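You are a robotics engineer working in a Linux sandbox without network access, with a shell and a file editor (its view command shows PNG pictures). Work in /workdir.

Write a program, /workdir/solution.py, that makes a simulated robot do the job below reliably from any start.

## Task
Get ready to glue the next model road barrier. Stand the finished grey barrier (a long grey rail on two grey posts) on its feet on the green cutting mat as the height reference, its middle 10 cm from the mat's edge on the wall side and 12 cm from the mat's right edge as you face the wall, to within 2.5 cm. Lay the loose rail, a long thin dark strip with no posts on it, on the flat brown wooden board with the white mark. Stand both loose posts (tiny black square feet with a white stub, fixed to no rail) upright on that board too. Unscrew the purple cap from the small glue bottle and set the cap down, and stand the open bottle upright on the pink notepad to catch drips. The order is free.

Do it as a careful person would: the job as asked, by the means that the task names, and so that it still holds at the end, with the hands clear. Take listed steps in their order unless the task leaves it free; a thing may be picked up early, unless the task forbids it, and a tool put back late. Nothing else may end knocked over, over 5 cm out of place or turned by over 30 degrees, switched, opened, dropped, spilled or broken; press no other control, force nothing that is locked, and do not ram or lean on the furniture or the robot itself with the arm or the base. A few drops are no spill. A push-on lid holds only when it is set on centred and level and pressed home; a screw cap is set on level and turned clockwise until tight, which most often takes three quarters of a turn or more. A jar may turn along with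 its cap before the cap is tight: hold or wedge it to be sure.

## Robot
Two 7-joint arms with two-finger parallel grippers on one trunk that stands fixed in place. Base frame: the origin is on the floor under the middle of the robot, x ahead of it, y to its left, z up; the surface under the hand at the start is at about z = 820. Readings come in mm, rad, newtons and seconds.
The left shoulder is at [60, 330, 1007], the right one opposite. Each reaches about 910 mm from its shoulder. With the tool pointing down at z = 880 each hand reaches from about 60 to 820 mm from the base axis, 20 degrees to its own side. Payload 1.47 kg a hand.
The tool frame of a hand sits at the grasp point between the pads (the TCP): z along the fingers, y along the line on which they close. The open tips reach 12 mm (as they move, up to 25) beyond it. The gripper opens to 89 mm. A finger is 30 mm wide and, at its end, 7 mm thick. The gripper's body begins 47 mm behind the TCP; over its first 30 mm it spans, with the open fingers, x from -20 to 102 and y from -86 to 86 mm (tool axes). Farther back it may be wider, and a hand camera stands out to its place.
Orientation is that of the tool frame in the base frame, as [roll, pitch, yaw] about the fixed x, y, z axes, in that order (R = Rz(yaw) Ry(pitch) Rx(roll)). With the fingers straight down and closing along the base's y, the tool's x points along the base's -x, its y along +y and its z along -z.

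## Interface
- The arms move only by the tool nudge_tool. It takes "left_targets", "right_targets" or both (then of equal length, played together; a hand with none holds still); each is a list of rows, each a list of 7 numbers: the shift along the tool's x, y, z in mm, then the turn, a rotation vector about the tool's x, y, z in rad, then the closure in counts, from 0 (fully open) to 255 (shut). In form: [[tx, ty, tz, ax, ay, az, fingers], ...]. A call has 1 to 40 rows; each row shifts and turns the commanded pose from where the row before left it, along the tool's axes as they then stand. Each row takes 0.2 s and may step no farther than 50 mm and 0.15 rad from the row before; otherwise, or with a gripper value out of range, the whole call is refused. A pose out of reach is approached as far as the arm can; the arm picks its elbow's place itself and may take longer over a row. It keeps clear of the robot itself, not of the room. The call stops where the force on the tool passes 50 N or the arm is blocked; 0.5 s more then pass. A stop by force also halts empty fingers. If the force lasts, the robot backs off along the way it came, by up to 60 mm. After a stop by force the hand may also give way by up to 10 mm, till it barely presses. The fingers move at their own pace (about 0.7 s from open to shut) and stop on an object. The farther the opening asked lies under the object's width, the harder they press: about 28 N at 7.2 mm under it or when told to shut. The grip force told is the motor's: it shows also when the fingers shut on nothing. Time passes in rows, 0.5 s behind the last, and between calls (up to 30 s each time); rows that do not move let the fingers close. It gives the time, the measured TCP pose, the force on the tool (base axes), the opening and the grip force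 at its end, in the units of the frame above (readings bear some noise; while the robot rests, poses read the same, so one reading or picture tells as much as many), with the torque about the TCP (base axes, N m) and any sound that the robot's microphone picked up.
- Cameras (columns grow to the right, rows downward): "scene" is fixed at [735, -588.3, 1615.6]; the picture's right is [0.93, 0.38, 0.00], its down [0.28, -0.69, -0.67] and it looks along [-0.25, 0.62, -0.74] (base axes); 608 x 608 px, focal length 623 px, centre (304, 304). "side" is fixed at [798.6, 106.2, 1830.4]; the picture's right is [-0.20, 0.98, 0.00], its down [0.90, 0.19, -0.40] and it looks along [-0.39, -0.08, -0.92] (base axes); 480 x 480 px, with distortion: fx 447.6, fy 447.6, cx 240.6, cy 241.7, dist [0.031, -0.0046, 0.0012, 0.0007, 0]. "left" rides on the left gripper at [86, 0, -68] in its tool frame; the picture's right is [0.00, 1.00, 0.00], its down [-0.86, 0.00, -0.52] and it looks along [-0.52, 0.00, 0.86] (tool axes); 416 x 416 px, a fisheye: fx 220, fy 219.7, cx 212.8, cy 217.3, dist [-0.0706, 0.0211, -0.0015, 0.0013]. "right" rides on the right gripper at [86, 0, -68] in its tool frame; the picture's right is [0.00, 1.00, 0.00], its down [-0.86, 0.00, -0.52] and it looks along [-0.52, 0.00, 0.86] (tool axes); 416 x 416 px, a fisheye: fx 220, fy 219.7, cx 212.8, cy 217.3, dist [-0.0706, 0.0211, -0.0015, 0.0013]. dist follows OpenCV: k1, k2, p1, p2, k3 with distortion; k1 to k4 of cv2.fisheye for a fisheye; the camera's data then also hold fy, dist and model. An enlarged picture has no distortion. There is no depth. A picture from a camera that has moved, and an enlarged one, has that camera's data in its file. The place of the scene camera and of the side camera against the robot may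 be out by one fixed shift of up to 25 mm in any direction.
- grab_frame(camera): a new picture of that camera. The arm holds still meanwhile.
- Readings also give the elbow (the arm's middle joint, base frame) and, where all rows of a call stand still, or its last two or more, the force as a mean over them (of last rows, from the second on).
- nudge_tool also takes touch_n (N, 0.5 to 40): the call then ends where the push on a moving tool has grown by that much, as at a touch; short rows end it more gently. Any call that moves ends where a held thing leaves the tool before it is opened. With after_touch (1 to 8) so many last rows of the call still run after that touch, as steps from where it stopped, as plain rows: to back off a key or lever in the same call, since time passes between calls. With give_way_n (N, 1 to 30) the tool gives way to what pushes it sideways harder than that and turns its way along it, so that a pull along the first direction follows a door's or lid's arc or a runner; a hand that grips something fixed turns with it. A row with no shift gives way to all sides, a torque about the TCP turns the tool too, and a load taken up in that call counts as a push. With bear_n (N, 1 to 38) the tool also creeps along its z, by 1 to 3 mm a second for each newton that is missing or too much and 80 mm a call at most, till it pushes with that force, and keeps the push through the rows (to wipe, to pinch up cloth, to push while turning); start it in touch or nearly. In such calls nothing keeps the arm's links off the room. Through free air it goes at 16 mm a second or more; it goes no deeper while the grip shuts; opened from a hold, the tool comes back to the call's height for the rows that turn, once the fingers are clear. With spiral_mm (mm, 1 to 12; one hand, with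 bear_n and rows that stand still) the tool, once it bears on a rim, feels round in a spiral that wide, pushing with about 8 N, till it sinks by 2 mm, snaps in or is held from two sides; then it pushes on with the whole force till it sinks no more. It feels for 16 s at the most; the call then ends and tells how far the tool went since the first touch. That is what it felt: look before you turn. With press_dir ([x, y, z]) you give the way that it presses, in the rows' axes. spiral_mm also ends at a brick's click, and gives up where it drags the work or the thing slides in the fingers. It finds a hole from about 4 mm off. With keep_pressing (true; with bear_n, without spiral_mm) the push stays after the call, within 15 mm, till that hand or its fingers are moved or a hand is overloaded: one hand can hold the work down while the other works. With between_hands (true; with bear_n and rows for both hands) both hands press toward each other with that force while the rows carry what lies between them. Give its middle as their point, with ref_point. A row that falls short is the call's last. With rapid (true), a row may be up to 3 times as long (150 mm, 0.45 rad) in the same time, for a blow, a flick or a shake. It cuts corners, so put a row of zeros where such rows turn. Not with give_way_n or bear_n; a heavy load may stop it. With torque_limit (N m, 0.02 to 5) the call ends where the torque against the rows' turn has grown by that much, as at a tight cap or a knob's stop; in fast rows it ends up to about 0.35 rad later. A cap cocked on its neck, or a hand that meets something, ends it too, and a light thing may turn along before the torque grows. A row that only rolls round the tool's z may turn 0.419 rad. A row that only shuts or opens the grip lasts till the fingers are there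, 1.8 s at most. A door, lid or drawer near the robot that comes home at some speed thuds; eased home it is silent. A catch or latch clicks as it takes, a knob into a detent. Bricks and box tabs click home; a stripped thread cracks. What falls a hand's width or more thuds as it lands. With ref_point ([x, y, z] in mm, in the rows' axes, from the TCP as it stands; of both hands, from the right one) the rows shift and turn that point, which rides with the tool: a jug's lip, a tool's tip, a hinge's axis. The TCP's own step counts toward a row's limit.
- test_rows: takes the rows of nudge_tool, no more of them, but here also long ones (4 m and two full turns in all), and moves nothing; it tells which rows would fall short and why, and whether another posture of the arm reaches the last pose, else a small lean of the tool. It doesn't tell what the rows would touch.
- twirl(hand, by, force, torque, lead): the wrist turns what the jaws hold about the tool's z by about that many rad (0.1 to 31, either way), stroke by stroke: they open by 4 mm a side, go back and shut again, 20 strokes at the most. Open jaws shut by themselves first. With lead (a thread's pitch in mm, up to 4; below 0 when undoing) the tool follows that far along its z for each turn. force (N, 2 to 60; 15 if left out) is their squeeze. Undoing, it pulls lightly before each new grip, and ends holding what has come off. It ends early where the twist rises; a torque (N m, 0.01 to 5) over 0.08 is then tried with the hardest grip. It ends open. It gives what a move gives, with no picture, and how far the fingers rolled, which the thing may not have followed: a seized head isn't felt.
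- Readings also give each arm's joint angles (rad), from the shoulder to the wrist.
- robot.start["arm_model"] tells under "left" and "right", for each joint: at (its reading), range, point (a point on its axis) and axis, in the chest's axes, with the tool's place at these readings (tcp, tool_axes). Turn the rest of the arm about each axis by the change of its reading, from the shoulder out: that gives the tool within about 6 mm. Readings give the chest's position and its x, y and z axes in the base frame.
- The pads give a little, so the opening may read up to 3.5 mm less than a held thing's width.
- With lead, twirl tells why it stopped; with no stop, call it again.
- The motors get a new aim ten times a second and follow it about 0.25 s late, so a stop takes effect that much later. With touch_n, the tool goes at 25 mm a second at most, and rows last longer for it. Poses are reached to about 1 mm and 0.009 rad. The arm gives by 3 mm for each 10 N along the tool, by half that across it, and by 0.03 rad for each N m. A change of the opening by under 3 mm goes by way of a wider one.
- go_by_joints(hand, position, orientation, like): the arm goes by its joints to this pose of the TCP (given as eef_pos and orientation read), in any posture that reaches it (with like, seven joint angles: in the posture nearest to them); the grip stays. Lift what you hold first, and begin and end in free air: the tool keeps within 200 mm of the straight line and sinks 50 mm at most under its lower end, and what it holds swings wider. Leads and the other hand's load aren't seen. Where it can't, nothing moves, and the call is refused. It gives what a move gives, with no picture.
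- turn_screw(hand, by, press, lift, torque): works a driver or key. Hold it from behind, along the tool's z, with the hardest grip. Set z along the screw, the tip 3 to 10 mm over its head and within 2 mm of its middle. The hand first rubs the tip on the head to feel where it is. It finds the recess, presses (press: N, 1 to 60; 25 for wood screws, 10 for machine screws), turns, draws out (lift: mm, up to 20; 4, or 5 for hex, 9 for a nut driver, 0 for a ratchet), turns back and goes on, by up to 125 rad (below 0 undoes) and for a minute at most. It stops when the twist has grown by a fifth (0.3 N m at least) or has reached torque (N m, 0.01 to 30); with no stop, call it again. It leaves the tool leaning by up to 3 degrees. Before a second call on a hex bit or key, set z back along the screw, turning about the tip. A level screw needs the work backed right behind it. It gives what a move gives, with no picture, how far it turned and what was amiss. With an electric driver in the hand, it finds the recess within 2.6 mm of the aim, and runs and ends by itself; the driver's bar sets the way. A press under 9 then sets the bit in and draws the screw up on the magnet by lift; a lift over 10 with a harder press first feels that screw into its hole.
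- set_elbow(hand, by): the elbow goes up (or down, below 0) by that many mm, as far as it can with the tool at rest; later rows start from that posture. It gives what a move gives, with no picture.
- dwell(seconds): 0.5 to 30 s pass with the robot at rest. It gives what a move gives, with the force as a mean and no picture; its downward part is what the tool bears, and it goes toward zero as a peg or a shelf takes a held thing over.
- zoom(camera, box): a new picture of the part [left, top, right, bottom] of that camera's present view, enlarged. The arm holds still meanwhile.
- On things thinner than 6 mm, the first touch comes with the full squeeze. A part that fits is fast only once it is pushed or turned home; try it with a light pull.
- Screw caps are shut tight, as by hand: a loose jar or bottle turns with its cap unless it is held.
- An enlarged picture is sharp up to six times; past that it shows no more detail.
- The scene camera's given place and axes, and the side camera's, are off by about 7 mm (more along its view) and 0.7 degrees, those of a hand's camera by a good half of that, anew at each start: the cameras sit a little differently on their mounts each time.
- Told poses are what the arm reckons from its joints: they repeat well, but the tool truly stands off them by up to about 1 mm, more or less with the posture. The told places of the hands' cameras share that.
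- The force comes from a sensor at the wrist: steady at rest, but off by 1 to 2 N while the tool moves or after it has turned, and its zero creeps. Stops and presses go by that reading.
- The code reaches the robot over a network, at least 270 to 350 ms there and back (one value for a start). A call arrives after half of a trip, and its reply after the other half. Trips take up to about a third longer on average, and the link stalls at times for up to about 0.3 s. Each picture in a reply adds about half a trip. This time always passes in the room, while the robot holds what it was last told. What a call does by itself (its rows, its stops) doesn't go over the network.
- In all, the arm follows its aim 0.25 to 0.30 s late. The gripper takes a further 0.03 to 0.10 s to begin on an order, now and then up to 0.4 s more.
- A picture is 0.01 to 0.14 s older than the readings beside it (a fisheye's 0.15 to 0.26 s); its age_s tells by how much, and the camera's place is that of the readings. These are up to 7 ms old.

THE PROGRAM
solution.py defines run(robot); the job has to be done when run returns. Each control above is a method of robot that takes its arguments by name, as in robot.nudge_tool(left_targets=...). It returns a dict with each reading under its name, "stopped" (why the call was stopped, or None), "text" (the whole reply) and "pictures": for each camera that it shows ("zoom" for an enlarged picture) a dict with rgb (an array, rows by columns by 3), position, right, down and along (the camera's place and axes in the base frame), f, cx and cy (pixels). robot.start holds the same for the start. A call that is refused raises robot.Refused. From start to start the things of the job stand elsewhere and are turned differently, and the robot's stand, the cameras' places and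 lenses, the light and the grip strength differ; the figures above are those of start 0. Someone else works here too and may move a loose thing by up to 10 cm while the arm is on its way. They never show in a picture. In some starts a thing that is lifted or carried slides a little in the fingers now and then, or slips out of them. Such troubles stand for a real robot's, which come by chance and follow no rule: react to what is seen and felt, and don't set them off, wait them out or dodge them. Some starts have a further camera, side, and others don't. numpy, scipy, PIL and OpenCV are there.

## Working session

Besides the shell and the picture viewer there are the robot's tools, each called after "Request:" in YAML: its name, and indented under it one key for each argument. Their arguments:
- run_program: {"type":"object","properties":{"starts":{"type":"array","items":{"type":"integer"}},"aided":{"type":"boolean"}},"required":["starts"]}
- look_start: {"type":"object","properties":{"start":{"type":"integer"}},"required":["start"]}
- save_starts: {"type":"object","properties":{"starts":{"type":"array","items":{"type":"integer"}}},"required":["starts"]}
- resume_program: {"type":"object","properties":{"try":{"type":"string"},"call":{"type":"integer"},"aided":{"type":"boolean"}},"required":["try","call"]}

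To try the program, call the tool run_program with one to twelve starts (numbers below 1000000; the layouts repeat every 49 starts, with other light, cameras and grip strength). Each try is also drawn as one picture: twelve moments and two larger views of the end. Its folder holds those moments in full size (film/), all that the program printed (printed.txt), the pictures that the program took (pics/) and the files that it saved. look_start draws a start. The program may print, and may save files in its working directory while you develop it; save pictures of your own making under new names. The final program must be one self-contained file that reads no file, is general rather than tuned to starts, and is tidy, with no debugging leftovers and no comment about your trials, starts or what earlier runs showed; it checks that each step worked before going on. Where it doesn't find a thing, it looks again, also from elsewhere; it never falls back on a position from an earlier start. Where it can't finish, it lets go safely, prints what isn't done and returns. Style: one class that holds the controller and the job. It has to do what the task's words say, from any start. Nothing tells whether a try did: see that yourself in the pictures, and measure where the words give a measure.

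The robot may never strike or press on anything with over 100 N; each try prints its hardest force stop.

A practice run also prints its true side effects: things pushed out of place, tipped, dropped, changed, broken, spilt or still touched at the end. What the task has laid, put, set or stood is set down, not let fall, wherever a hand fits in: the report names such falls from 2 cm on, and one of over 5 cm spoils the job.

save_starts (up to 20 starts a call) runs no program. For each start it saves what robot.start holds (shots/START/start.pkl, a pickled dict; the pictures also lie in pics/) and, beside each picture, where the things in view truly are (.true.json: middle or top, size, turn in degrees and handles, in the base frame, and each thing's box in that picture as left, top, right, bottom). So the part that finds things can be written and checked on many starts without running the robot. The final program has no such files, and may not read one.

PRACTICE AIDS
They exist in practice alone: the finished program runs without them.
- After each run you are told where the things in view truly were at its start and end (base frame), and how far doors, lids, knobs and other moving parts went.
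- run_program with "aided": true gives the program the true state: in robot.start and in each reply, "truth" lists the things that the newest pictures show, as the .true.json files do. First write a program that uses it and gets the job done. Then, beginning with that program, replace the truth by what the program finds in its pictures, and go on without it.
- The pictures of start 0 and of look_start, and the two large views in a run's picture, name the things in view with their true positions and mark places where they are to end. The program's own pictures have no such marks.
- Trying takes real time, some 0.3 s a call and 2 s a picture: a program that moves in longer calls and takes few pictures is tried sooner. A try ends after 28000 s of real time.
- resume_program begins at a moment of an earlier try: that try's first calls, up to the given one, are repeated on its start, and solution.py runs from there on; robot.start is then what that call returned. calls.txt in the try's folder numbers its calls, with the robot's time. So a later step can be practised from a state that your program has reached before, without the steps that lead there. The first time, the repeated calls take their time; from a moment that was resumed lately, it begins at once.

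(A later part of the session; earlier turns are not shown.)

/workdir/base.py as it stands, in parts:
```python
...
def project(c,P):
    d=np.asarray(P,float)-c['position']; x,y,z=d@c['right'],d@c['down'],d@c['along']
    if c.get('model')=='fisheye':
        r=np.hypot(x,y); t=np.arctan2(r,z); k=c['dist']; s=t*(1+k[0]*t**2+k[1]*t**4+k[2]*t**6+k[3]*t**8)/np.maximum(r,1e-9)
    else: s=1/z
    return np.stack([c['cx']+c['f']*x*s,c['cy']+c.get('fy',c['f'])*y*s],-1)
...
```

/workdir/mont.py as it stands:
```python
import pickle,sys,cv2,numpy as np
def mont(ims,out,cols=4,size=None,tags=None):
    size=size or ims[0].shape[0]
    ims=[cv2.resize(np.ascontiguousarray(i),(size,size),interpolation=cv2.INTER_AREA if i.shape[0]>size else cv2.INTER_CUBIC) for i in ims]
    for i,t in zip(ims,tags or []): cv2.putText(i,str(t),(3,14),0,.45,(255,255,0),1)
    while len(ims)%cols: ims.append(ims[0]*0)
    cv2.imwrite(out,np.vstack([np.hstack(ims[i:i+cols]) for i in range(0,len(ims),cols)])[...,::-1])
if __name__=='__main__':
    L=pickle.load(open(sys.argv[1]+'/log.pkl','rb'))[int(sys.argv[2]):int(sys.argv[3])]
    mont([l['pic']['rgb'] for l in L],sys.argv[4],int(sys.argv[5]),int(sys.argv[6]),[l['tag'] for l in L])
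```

Request:
run_program:
  starts: [1,3,8,9,11,13]
  aided: true

```text
start 1: the program ran to its end; ended at 57 s after 31 calls; force stops 0; side effects: none; picture: runs/004_start1/film.png
truly, at the start (base frame, mm): grey model barrier middle [431.0, -81.0, 829.0], turned -90.0 degrees; cutting mat middle [815.0, 0.0, 821.0], turned -90.0 degrees; barrier rail middle [480.0, 280.0, 852.0], turned -90.0 degrees; diorama base board middle [570.0, 59.0, 824.0], turned 78.0 degrees; super glue bottle middle [580.0, -160.0, 862.0], turned -90.0 degrees; sticky notes middle [596.0, -437.0, 825.0], turned -94.0 degrees; barrier post middle [426.0, 56.0, 829.0], turned -65.0 degrees; barrier post middle [470.0, 0.0, 829.0], turned -90.0 degrees; super glue cap middle [580.0, -160.0, 892.0], turned -90.0 degrees; sanding block middle [480.0, 280.0, 835.0], turned 0.0 degrees; pigment dish middle [700.0, -290.0, 826.0], turned -90.0 degrees
truly, at the end (base frame, mm): grey model barrier middle [431.0, -81.0, 829.0], turned -90.0 degrees; cutting mat middle [815.0, 0.0, 821.0], turned -90.0 degrees; barrier rail middle [480.0, 280.0, 852.0], turned -90.0 degrees; diorama base board middle [570.0, 59.0, 824.0], turned 78.0 degrees; super glue bottle middle [580.0, -160.0, 862.0], turned -90.0 degrees; sticky notes middle [596.0, -437.0, 825.0], turned -94.0 degrees; barrier post middle [426.0, 56.0, 829.0], turned -65.0 degrees; barrier post middle [470.0, 0.0, 829.0], turned -90.0 degrees; super glue cap middle [580.0, -160.0, 892.0], turned -90.0 degrees; pigment dish middle [700.0, -290.0, 826.0], turned -90.0 degrees; sanding block middle [480.0, 280.0, 835.0], turned 0.0 degrees; brown paint dish middle [790.0, -290.0, 826.0], turned -90.0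 degrees; red paint brush middle [780.0, -360.0, 825.0], turned 0.0 degrees; black pigment brush middle [780.0, -395.0, 825.0], turned 0.0 degrees; glued barrier post middle [780.0, -9.0, 832.0], turned -100.0 degrees; scouring sponge middle [730.0, -480.0, 836.0]
truly, parts that move: primer spray button slides from 0 (shut) to 3 (open) mm: -0 at the start, -0 to -0 on the way, -0 at the end; height gauge head slides from 0 (shut) to 95 (open) mm: 60 at the start, 60 to 60 on the way, 60 at the end

start 3: the program ran to its end; ended at 56 s after 31 calls; force stops 0; side effects: none; picture: runs/004_start3/film.png
truly, at the start (base frame, mm): grey model barrier middle [317.0, -162.0, 829.0], turned -90.0 degrees; cutting mat middle [715.0, 50.0, 821.0], turned -90.0 degrees; barrier rail middle [380.0, 330.0, 852.0], turned -90.0 degrees; diorama base board middle [490.0, 100.0, 824.0], turned -90.0 degrees; super glue bottle middle [480.0, -110.0, 862.0], turned -90.0 degrees; sticky notes middle [412.0, -349.0, 825.0], turned -34.0 degrees; barrier post middle [328.0, 97.0, 829.0], turned -12.0 degrees; barrier post middle [396.0, 46.0, 829.0], turned -155.0 degrees; super glue cap middle [480.0, -110.0, 892.0], turned -90.0 degrees; pigment dish middle [600.0, -240.0, 826.0], turned -90.0 degrees; sanding block middle [380.0, 330.0, 835.0], turned 0.0 degrees; primer spray button middle [630.0, -535.0, 972.0], slid to -0.0 (shut 0.0, open 3.0); scouring sponge middle [630.0, -430.0, 836.0]; brown paint dish middle [690.0, -240.0, 826.0], turned -90.0 degrees; red paint brush middle [680.0, -310.0, 825.0], turned 0.0 degrees; black pigment brush middle [680.0, -345.0, 825.0], turned 0.0 degrees
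truly, at the end (base frame, mm): grey model barrier middle [317.0, -162.0, 829.0], turned -90.0 degrees; cutting mat middle [715.0, 50.0, 821.0], turned -90.0 degrees; barrier rail middle [380.0, 330.0, 852.0], turned -90.0 degrees; diorama base board middle [490.0, 100.0, 824.0], turned -90.0 degrees; super glue bottle middle [480.0, -110.0, 862.0], turned -90.0 degrees; sticky notes middle [412.0, -349.0, 825.0], turned -34.0 degrees; barrier post middle [328.0, 97.0, 829.0], turned -12.0 degrees; barrier post middle [396.0, 46.0, 829.0], turned -155.0 degrees; super glue cap middle [480.0, -110.0, 892.0], turned -90.0 degrees; sanding block middle [380.0, 330.0, 835.0], turned 0.0 degrees; pigment dish middle [600.0, -240.0, 826.0], turned -90.0 degrees; brown paint dish middle [690.0, -240.0, 826.0], turned -90.0 degrees; red paint brush middle [680.0, -310.0, 825.0], turned 0.0 degrees; black pigment brush middle [680.0, -345.0, 825.0], turned 0.0 degrees; glued barrier post middle [680.0, 41.0, 832.0], turned -100.0 degrees; rusty model barrier middle [600.0, 510.0, 829.0], turned -90.0 degrees
truly, parts that move: primer spray button slides from 0 (shut) to 3 (open) mm: -0 at the start, -0 to -0 on the way, -0 at the end

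start 8: the program ran to its end; ended at 53 s after 31 calls; force stops 0; side effects: none; picture: runs/004_start8/film.png
truly, at the start (base frame, mm): grey model barrier middle [486.0, -206.0, 829.0], turned -90.0 degrees; cutting mat middle [765.0, 0.0, 821.0], turned -90.0 degrees; barrier rail middle [430.0, 280.0, 852.0], turned -90.0 degrees; diorama base board middle [531.0, 78.0, 824.0], turned -104.0 degrees; super glue bottle middle [530.0, -160.0, 862.0], turned -90.0 degrees; sticky notes middle [466.0, -451.0, 825.0], turned -56.0 degrees; barrier post middle [354.0, 59.0, 829.0], turned 94.0 degrees; barrier post middle [384.0, -11.0, 829.0], turned 172.0 degrees; super glue cap middle [530.0, -160.0, 892.0], turned -90.0 degrees; sanding block middle [430.0, 280.0, 835.0], turned 0.0 degrees
truly, at the end (base frame, mm): grey model barrier middle [486.0, -206.0, 829.0], turned -90.0 degrees; cutting mat middle [765.0, 0.0, 821.0], turned -90.0 degrees; barrier rail middle [430.0, 280.0, 852.0], turned -90.0 degrees; diorama base board middle [531.0, 78.0, 824.0], turned -104.0 degrees; super glue bottle middle [530.0, -160.0, 862.0], turned -90.0 degrees; sticky notes middle [466.0, -451.0, 825.0], turned -56.0 degrees; barrier post middle [354.0, 59.0, 829.0], turned 94.0 degrees; barrier post middle [384.0, -11.0, 829.0], turned 172.0 degrees; super glue cap middle [530.0, -160.0, 892.0], turned -90.0 degrees; sanding block middle [430.0, 280.0, 835.0], turned 0.0 degrees; pigment dish middle [650.0, -290.0, 826.0], turned -90.0 degrees; brown paint dish middle [740.0, -290.0, 826.0], turned -90.0 degrees; red paint brush middle [730.0, -360.0, 825.0], turned 0.0 degrees; black pigment brush middle [730.0, -395.0, 825.0], turned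 0.0 degrees; glued barrier post middle [730.0, -9.0, 832.0], turned -100.0 degrees; scouring sponge middle [680.0, -480.0, 836.0]
truly, parts that move: primer spray button slides from 0 (shut) to 3 (open) mm: -0 at the start, -0 to -0 on the way, -0 at the end

start 9: the program ran to its end; ended at 55 s after 31 calls; force stops 0; side effects: none; picture: runs/004_start9/film.png
truly, at the start (base frame, mm): grey model barrier middle [640.0, -243.0, 829.0], turned -90.0 degrees; cutting mat middle [815.0, 0.0, 821.0], turned -90.0 degrees; barrier rail middle [480.0, 280.0, 852.0], turned -90.0 degrees; diorama base board middle [590.0, 50.0, 824.0], turned -90.0 degrees; super glue bottle middle [580.0, -160.0, 862.0], turned -90.0 degrees; sticky notes middle [469.0, -377.0, 825.0], turned -62.0 degrees; barrier post middle [450.0, 105.0, 829.0], turned -38.0 degrees; barrier post middle [480.0, -59.0, 829.0], turned 19.0 degrees; super glue cap middle [580.0, -160.0, 892.0], turned -90.0 degrees; sanding block middle [480.0, 280.0, 835.0], turned 0.0 degrees
truly, at the end (base frame, mm): grey model barrier middle [640.0, -243.0, 829.0], turned -90.0 degrees; cutting mat middle [815.0, 0.0, 821.0], turned -90.0 degrees; barrier rail middle [480.0, 280.0, 852.0], turned -90.0 degrees; diorama base board middle [590.0, 50.0, 824.0], turned -90.0 degrees; super glue bottle middle [580.0, -160.0, 862.0], turned -90.0 degrees; sticky notes middle [469.0, -377.0, 825.0], turned -62.0 degrees; barrier post middle [450.0, 105.0, 829.0], turned -38.0 degrees; barrier post middle [480.0, -59.0, 829.0], turned 19.0 degrees; super glue cap middle [580.0, -160.0, 892.0], turned -90.0 degrees; pigment dish middle [700.0, -290.0, 826.0], turned -90.0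 degrees; sanding block middle [480.0, 280.0, 835.0], turned 0.0 degrees; brown paint dish middle [790.0, -290.0, 826.0], turned -90.0 degrees; red paint brush middle [780.0, -360.0, 825.0], turned 0.0 degrees; black pigment brush middle [780.0, -395.0, 825.0], turned 0.0 degrees; glued barrier post middle [780.0, -9.0, 832.0], turned -100.0 degrees; scouring sponge middle [730.0, -480.0, 836.0]
truly, parts that move: primer spray button slides from 0 (shut) to 3 (open) mm: -0 at the start, -0 to -0 on the way, -0 at the end; height gauge head slides from 0 (shut) to 95 (open) mm: 60 at the start, 60 to 60 on the way, 60 at the end

start 11: the program ran to its end; ended at 52 s after 31 calls; force stops 0; side effects: none; picture: runs/004_start11/film.png
truly, at the start (base frame, mm): grey model barrier middle [475.0, -139.0, 829.0], turned -90.0 degrees; cutting mat middle [815.0, 0.0, 821.0], turned -90.0 degrees; barrier rail middle [480.0, 280.0, 852.0], turned -90.0 degrees; diorama base board middle [570.0, 75.0, 824.0], turned 98.0 degrees; super glue bottle middle [580.0, -160.0, 862.0], turned -90.0 degrees; sticky notes middle [471.0, -399.0, 825.0], turned 151.0 degrees; barrier post middle [425.0, 47.0, 829.0], turned -146.0 degrees; barrier post middle [544.0, -104.0, 829.0], turned -68.0 degrees; super glue cap middle [580.0, -160.0, 892.0], turned -90.0 degrees; sanding block middle [480.0, 280.0, 835.0], turned 0.0 degrees; pigment dish middle [700.0, -290.0, 826.0], turned -90.0 degrees
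truly, at the end (base frame, mm): grey model barrier middle [475.0, -139.0, 829.0], turned -90.0 degrees; cutting mat middle [815.0, 0.0, 821.0], turned -90.0 degrees; barrier rail middle [480.0, 280.0, 852.0], turned -90.0 degrees; diorama base board middle [570.0, 75.0, 824.0], turned 98.0 degrees; super glue bottle middle [580.0, -160.0, 862.0], turned -90.0 degrees; sticky notes middle [471.0, -399.0, 825.0], turned 151.0 degrees; barrier post middle [425.0, 47.0, 829.0], turned -146.0 degrees; barrier post middle [544.0, -104.0, 829.0], turned -68.0 degrees; super glue cap middle [580.0, -160.0, 892.0], turned -90.0 degrees; pigment dish middle [700.0, -290.0, 826.0], turned -90.0 degrees; sanding block middle [480.0, 280.0, 835.0], turned 0.0 degrees; brown paint dish middle [790.0, -290.0, 826.0], turned -90.0 degrees; red paint brush middle [780.0, -360.0, 825.0], turned 0.0 degrees; black pigment brush middle [780.0, -395.0, 825.0], turned 0.0 degrees; glued barrier post middle [780.0, -9.0, 832.0], turned -100.0 degrees; scouring sponge middle [730.0, -480.0, 836.0]
truly, parts that move: primer spray button slides from 0 (shut) to 3 (open) mm: -0 at the start, -0 to -0 on the way, -0 at the end; height gauge head slides from 0 (shut) to 95 (open) mm: 60 at the start, 60 to 60 on the way, 60 at the end

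start 13: the program ran to its end; ended at 56 s after 31 calls; force stops 0; side effects: none; picture: runs/004_start13/film.png
truly, at the start (base frame, mm): grey model barrier middle [462.0, -88.0, 829.0], turned -90.0 degrees; cutting mat middle [765.0, 0.0, 821.0], turned -90.0 degrees; barrier rail middle [430.0, 280.0, 852.0], turned -90.0 degrees; diorama base board middle [540.0, 50.0, 824.0], turned -90.0 degrees; super glue bottle middle [530.0, -160.0, 862.0], turned -90.0 degrees; sticky notes middle [491.0, -272.0, 825.0], turned -19.0 degrees; barrier post middle [390.0, 76.0, 829.0], turned 75.0 degrees; barrier post middle [369.0, -52.0, 829.0], turned 70.0 degrees; super glue cap middle [530.0, -160.0, 892.0], turned -90.0 degrees; sanding block middle [430.0, 280.0, 835.0], turned 0.0 degrees
truly, at the end (base frame, mm): grey model barrier middle [462.0, -88.0, 829.0], turned -90.0 degrees; cutting mat middle [765.0, 0.0, 821.0], turned -90.0 degrees; barrier rail middle [430.0, 280.0, 852.0], turned -90.0 degrees; diorama base board middle [540.0, 50.0, 824.0], turned -90.0 degrees; super glue bottle middle [530.0, -160.0, 862.0], turned -90.0 degrees; sticky notes middle [491.0, -272.0, 825.0], turned -19.0 degrees; barrier post middle [390.0, 76.0, 829.0], turned 75.0 degrees; barrier post middle [369.0, -52.0, 829.0], turned 70.0 degrees; super glue cap middle [530.0, -160.0, 892.0], turned -90.0 degrees; sanding block middle [430.0, 280.0, 835.0], turned 0.0 degrees; pigment dish middle [650.0, -290.0, 826.0], turned -90.0 degrees; brown paint dish middle [740.0, -290.0, 826.0], turned -90.0 degrees; red paint brush middle [730.0, -360.0, 825.0], turned 0.0 degrees; black pigment brush middle [730.0, -395.0, 825.0], turned 0.0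 degrees; glued barrier post middle [730.0, -9.0, 832.0], turned -100.0 degrees; scouring sponge middle [680.0, -480.0, 836.0]
truly, parts that move: primer spray button slides from 0 (shut) to 3 (open) mm: -0 at the start, -0 to -0 on the way, -0 at the end
```

```bash
cd /workdir; cat > o1.py <<'E'
from base import *
from mont import mont
import sys
def ortho(c,ctr,half,res,z=820):
    g=np.arange(-half,half,res); X,Y=np.meshgrid(ctr[0]-g,ctr[1]-g,indexing='ij')
    uv=project(c,np.stack([X,Y,X*0+z],-1)).astype('f4')-.5
    return cv2.remap(c['rgb'],uv[...,0],uv[...,1],cv2.INTER_CUBIC)
if __name__=='__main__':
    ims=[];tags=[]
    for s in (1,9,11):
        L=pickle.load(open(f'runs/004_start{s}/log.pkl','rb'))
        for i in (2,3,4,5,6):
            l=L[i];ims.append(ortho(l['pic'],l['pic']['position'],330,1.5));tags.append((s,i))
    mont(ims,'my/a.png',5,400,tags)
    ims=[];tags=[]
    for s in (1,3,8,9,11,13):
        L=pickle.load(open(f'runs/004_start{s}/log.pkl','rb'))
        for i in (8,9):
            l=L[i];ims.append(ortho(l['pic'],l['pic']['position'],70 if i==8 else 160,.5));tags.append((s,i))
    mont(ims,'my/b.png',6,330,tags)
E
python o1.py
```

```text
(no output)
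```

View /workdir/my/a.png

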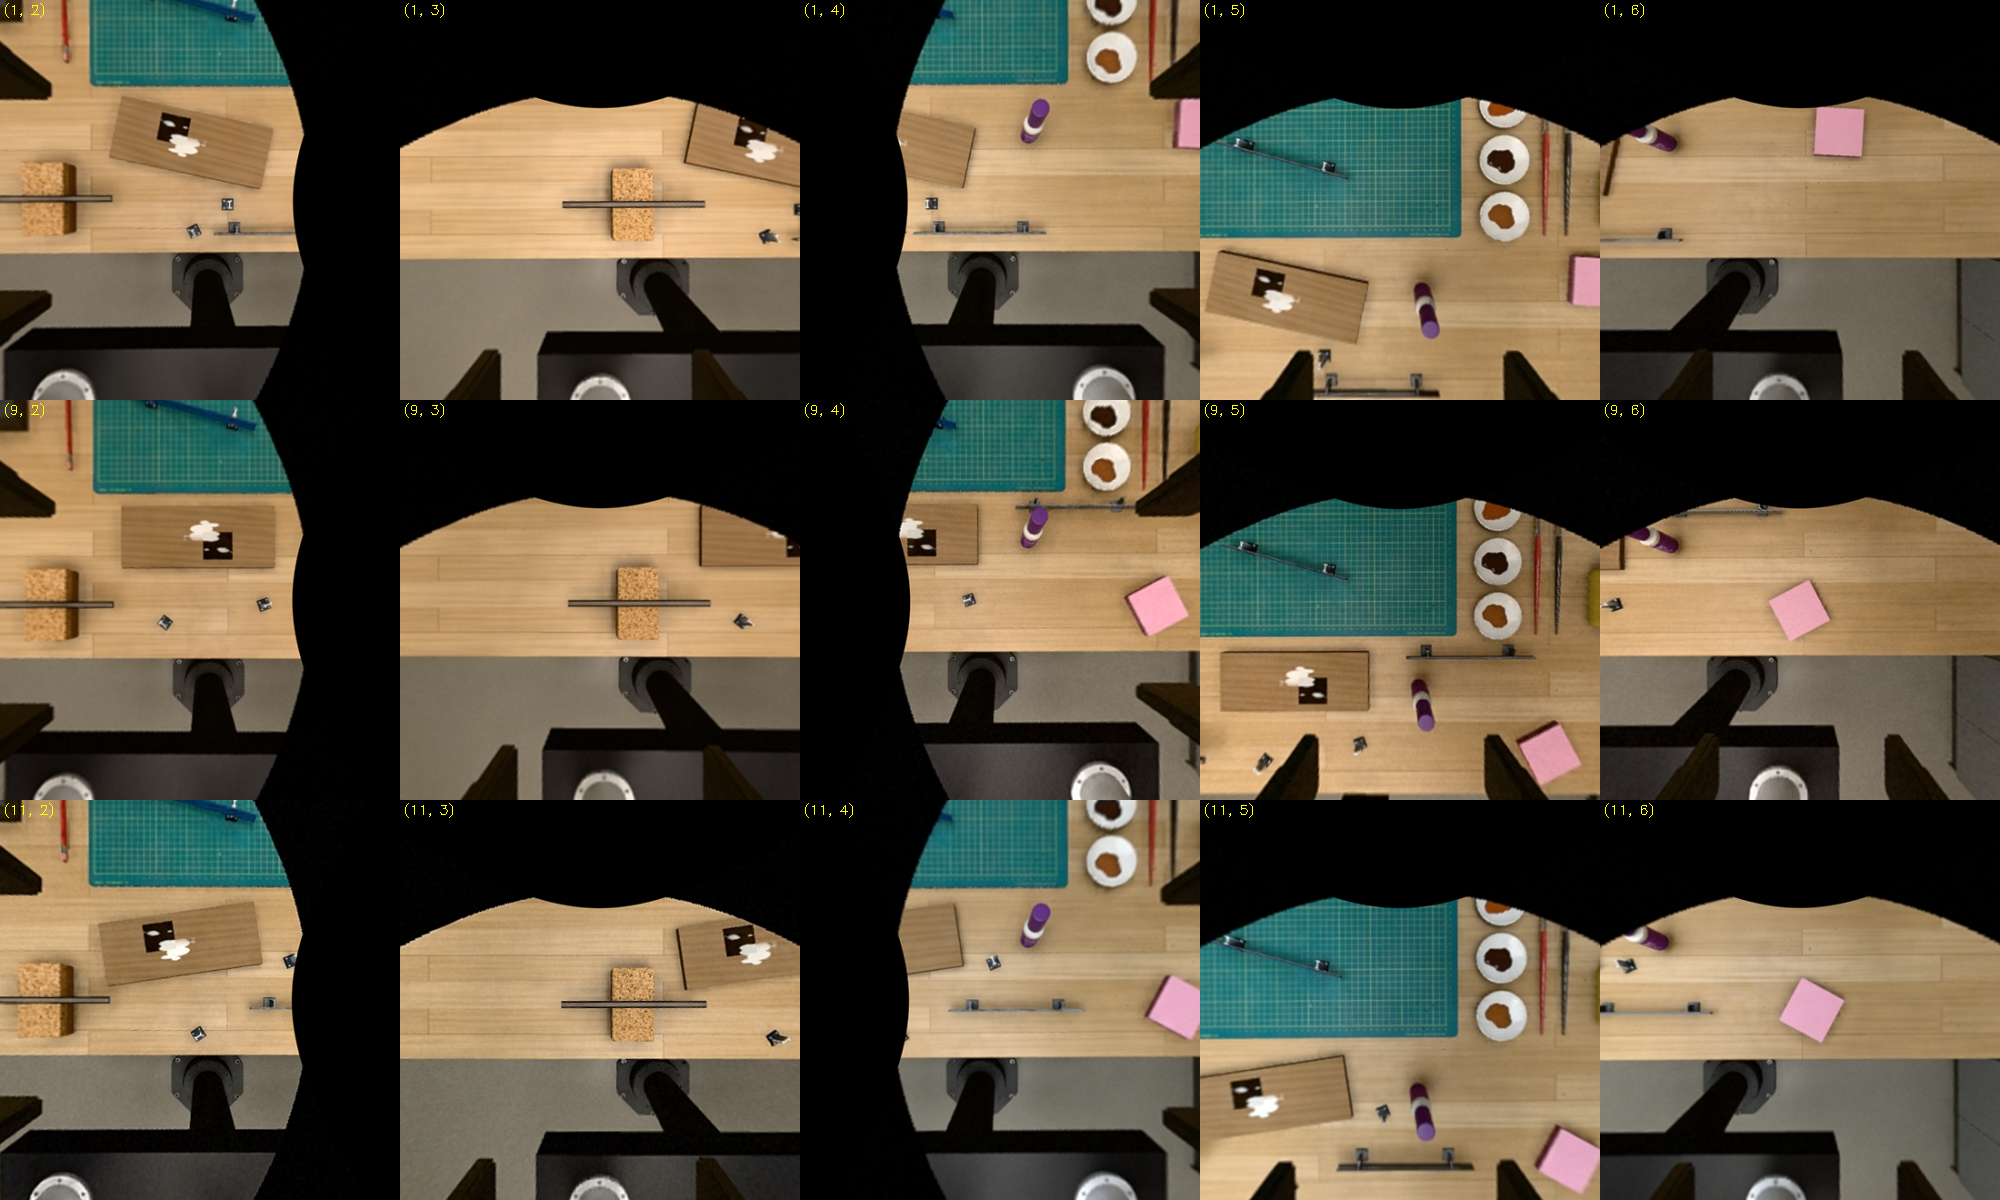

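View /workdir/my/b.png

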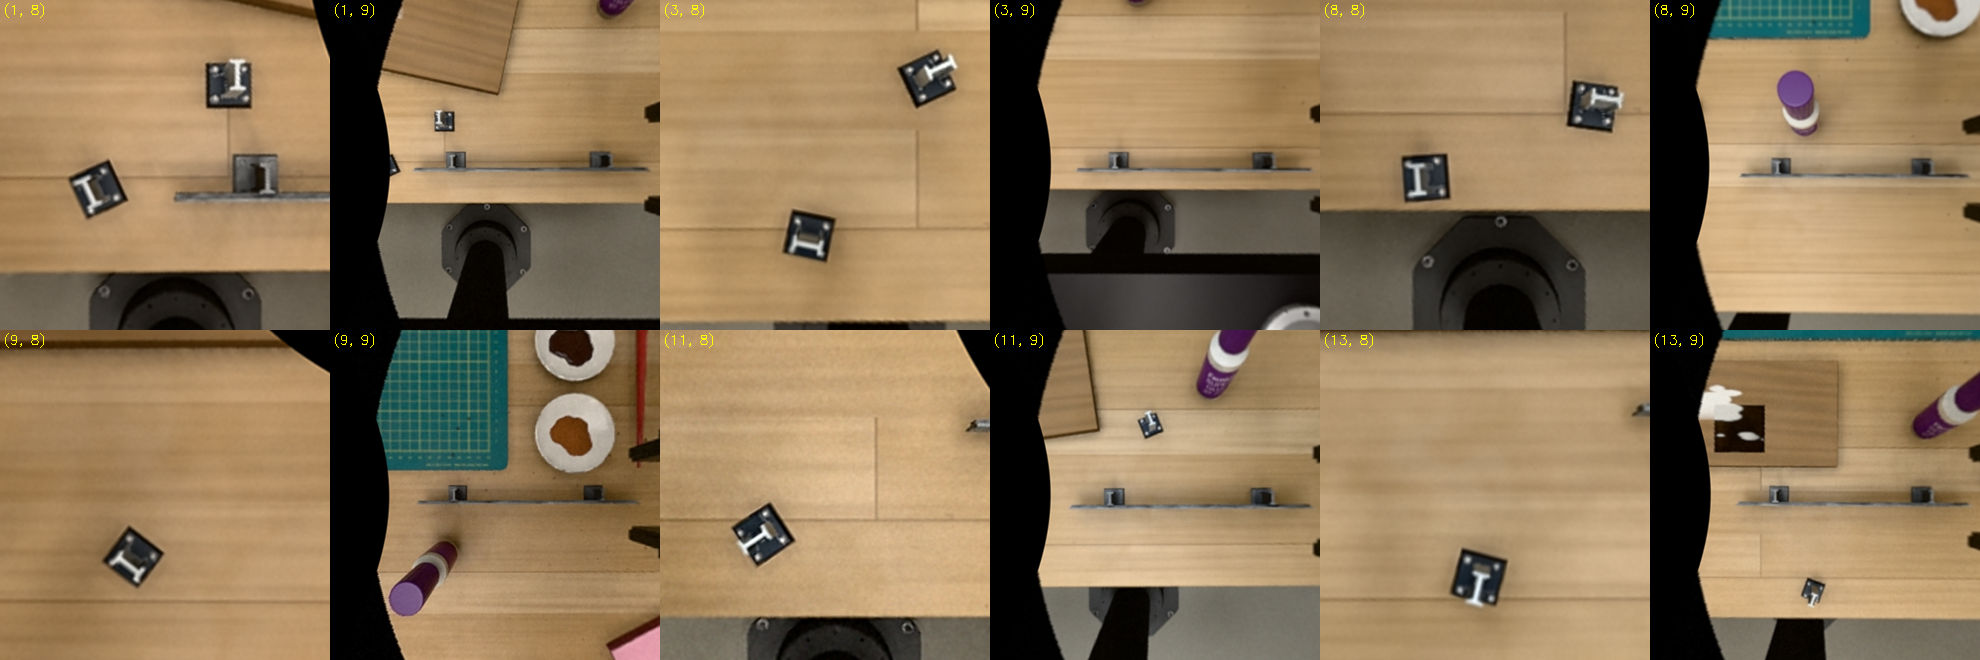

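```bash
cd /workdir; cat > o2.py <<'E'
from o1 import *
ims=[]
for s,i in ((1,5),(9,4),(11,2),(3,5),(13,9)):
    l=pickle.load(open(f'runs/004_start{s}/log.pkl','rb'))[i]
    o=ortho(l['pic'],l['pic']['position'],330 if i<7 else 200,1.5 if i<7 else 1).astype('f4')
    im=l['pic']['rgb'].astype('f4');r,g,b=im.transpose(2,0,1)
    m=(r>g)&(g>b)&(r-b>.25*r)&(r>90);wood=np.median(im[m],0);print(wood,wood/wood[0])
    n=o/wood*[1,.8,.55]
    ch=n.max(2)-n.min(2)
    part=np.clip(np.minimum(1-ch/.4,(1.0-n.max(2))/.35),0,1)
    ims+=[o.astype('u1'),cv2.cvtColor((part*255).astype('u1'),cv2.COLOR_GRAY2RGB)]
mont(ims[0::2]+ims[1::2],'my/a.png',5,400)
for s in range(20):
    d=pickle.load(open(f'shots/{s}/start.pkl','rb'))
    for h in ('left','right'):
        im=d['pictures'][h]['rgb'].astype('f4');r,g,b=im.transpose(2,0,1)
        m=(r>g)&(g>b)&(r-b>.25*r)&(r>90);wood=np.median(im[m],0);w=im[375:405,150:270].mean((0,1))
        print(s,wood[0],(wood/wood[0])[1:].round(2),(w/w[0])[1:].round(2),d['pictures'][h]['f'],d['pictures'][h].get('model'),im.shape[0],end=' | ')
    print()
E
python o2.py
```

```text
[174. 141.  97.] [1.        0.8103448 0.5574713]
[185. 146. 101.] [1.         0.78918916 0.54594594]
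[195. 159. 112.] [1.        0.8153846 0.574359 ]
[150. 121.  83.] [1.         0.8066667  0.55333334]
[170. 141.  99.] [1.         0.82941175 0.58235294]
0 186.0 [0.82 0.58] [0.96 0.91] 220.0 fisheye 416 | 0 174.0 [0.79 0.54] [0.93 0.86] 220.0 fisheye 416 | 
1 198.0 [0.79 0.54] [0.93 0.84] 220.0 fisheye 416 | 1 185.0 [0.81 0.56] [0.96 0.88] 220.0 fisheye 416 | 
2 197.0 [0.75 0.49] [0.87 0.75] 220.0 fisheye 416 | 2 184.0 [0.83 0.57] [0.95 0.86] 220.0 fisheye 416 | 
3 186.0 [0.8  0.54] [0.95 0.87] 220.0 fisheye 416 | 3 158.0 [0.8  0.55] [0.95 0.89] 220.0 fisheye 416 | 
4 182.0 [0.79 0.53] [0.94 0.87] 220.0 fisheye 416 | 4 163.0 [0.77 0.52] [0.93 0.85] 220.0 fisheye 416 | 
5 184.0 [0.82 0.57] [0.96 0.9 ] 220.0 fisheye 416 | 5 183.0 [0.8  0.55] [0.96 0.91] 220.0 fisheye 416 | 
6 193.0 [0.83 0.59] [0.99 0.94] 220.0 fisheye 416 | 6 168.0 [0.81 0.57] [0.95 0.87] 220.0 fisheye 416 | 
7 204.0 [0.81 0.54] [0.96 0.9 ] 220.0 fisheye 416 | 7 171.0 [0.78 0.52] [0.93 0.86] 220.0 fisheye 416 | 
8 185.0 [0.81 0.56] [0.96 0.87] 220.0 fisheye 416 | 8 166.0 [0.83 0.58] [0.97 0.89] 220.0 fisheye 416 | 
9 175.0 [0.78 0.51] [0.93 0.85] 220.0 fisheye 416 | 9 181.0 [0.79 0.54] [0.94 0.88] 220.0 fisheye 416 | 
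10 203.0 [0.8  0.55] [0.95 0.86] 220.0 fisheye 416 | 10 187.0 [0.79 0.53] [0.9  0.79] 220.0 fisheye 416 | 
11 193.0 [0.82 0.57] [0.95 0.85] 220.0 fisheye 416 | 11 162.0 [0.84 0.6 ] [0.98 0.92] 220.0 fisheye 416 | 
12 185.0 [0.81 0.56] [0.92 0.81] 220.0 fisheye 416 | 12 192.0 [0.8  0.56] [0.94 0.88] 220.0 fisheye 416 | 
13 187.0 [0.84 0.6 ] [0.97 0.9 ] 220.0 fisheye 416 | 13 182.0 [0.82 0.57] [0.97 0.89] 220.0 fisheye 416 | 
14 197.0 [0.81 0.56] [0.96 0.92] 220.0 fisheye 416 | 14 172.0 [0.8  0.54] [0.92 0.83] 220.0 fisheye 416 | 
15 190.0 [0.81 0.56] [0.96 0.88] 220.0 fisheye 416 | 15 178.0 [0.83 0.6 ] [0.98 0.94] 220.0 fisheye 416 | 
16 174.0 [0.83 0.57] [0.98 0.91] 220.0 fisheye 416 | 16 191.0 [0.82 0.57] [0.98 0.9 ] 220.0 fisheye 416 | 
17 184.0 [0.83 0.58] [0.98 0.92] 220.0 fisheye 416 | 17 166.0 [0.83 0.58] [0.98 0.91] 220.0 fisheye 416 | 
18 180.0 [0.79 0.53] [0.92 0.82] 220.0 fisheye 416 | 18 189.0 [0.77 0.51] [0.93 0.83] 220.0 fisheye 416 | 
19 157.0 [0.81 0.57] [0.96 0.88] 220.0 fisheye 416 | 19 194.0 [0.83 0.6 ] [0.98 0.92] 220.0 fisheye 416 | 
```

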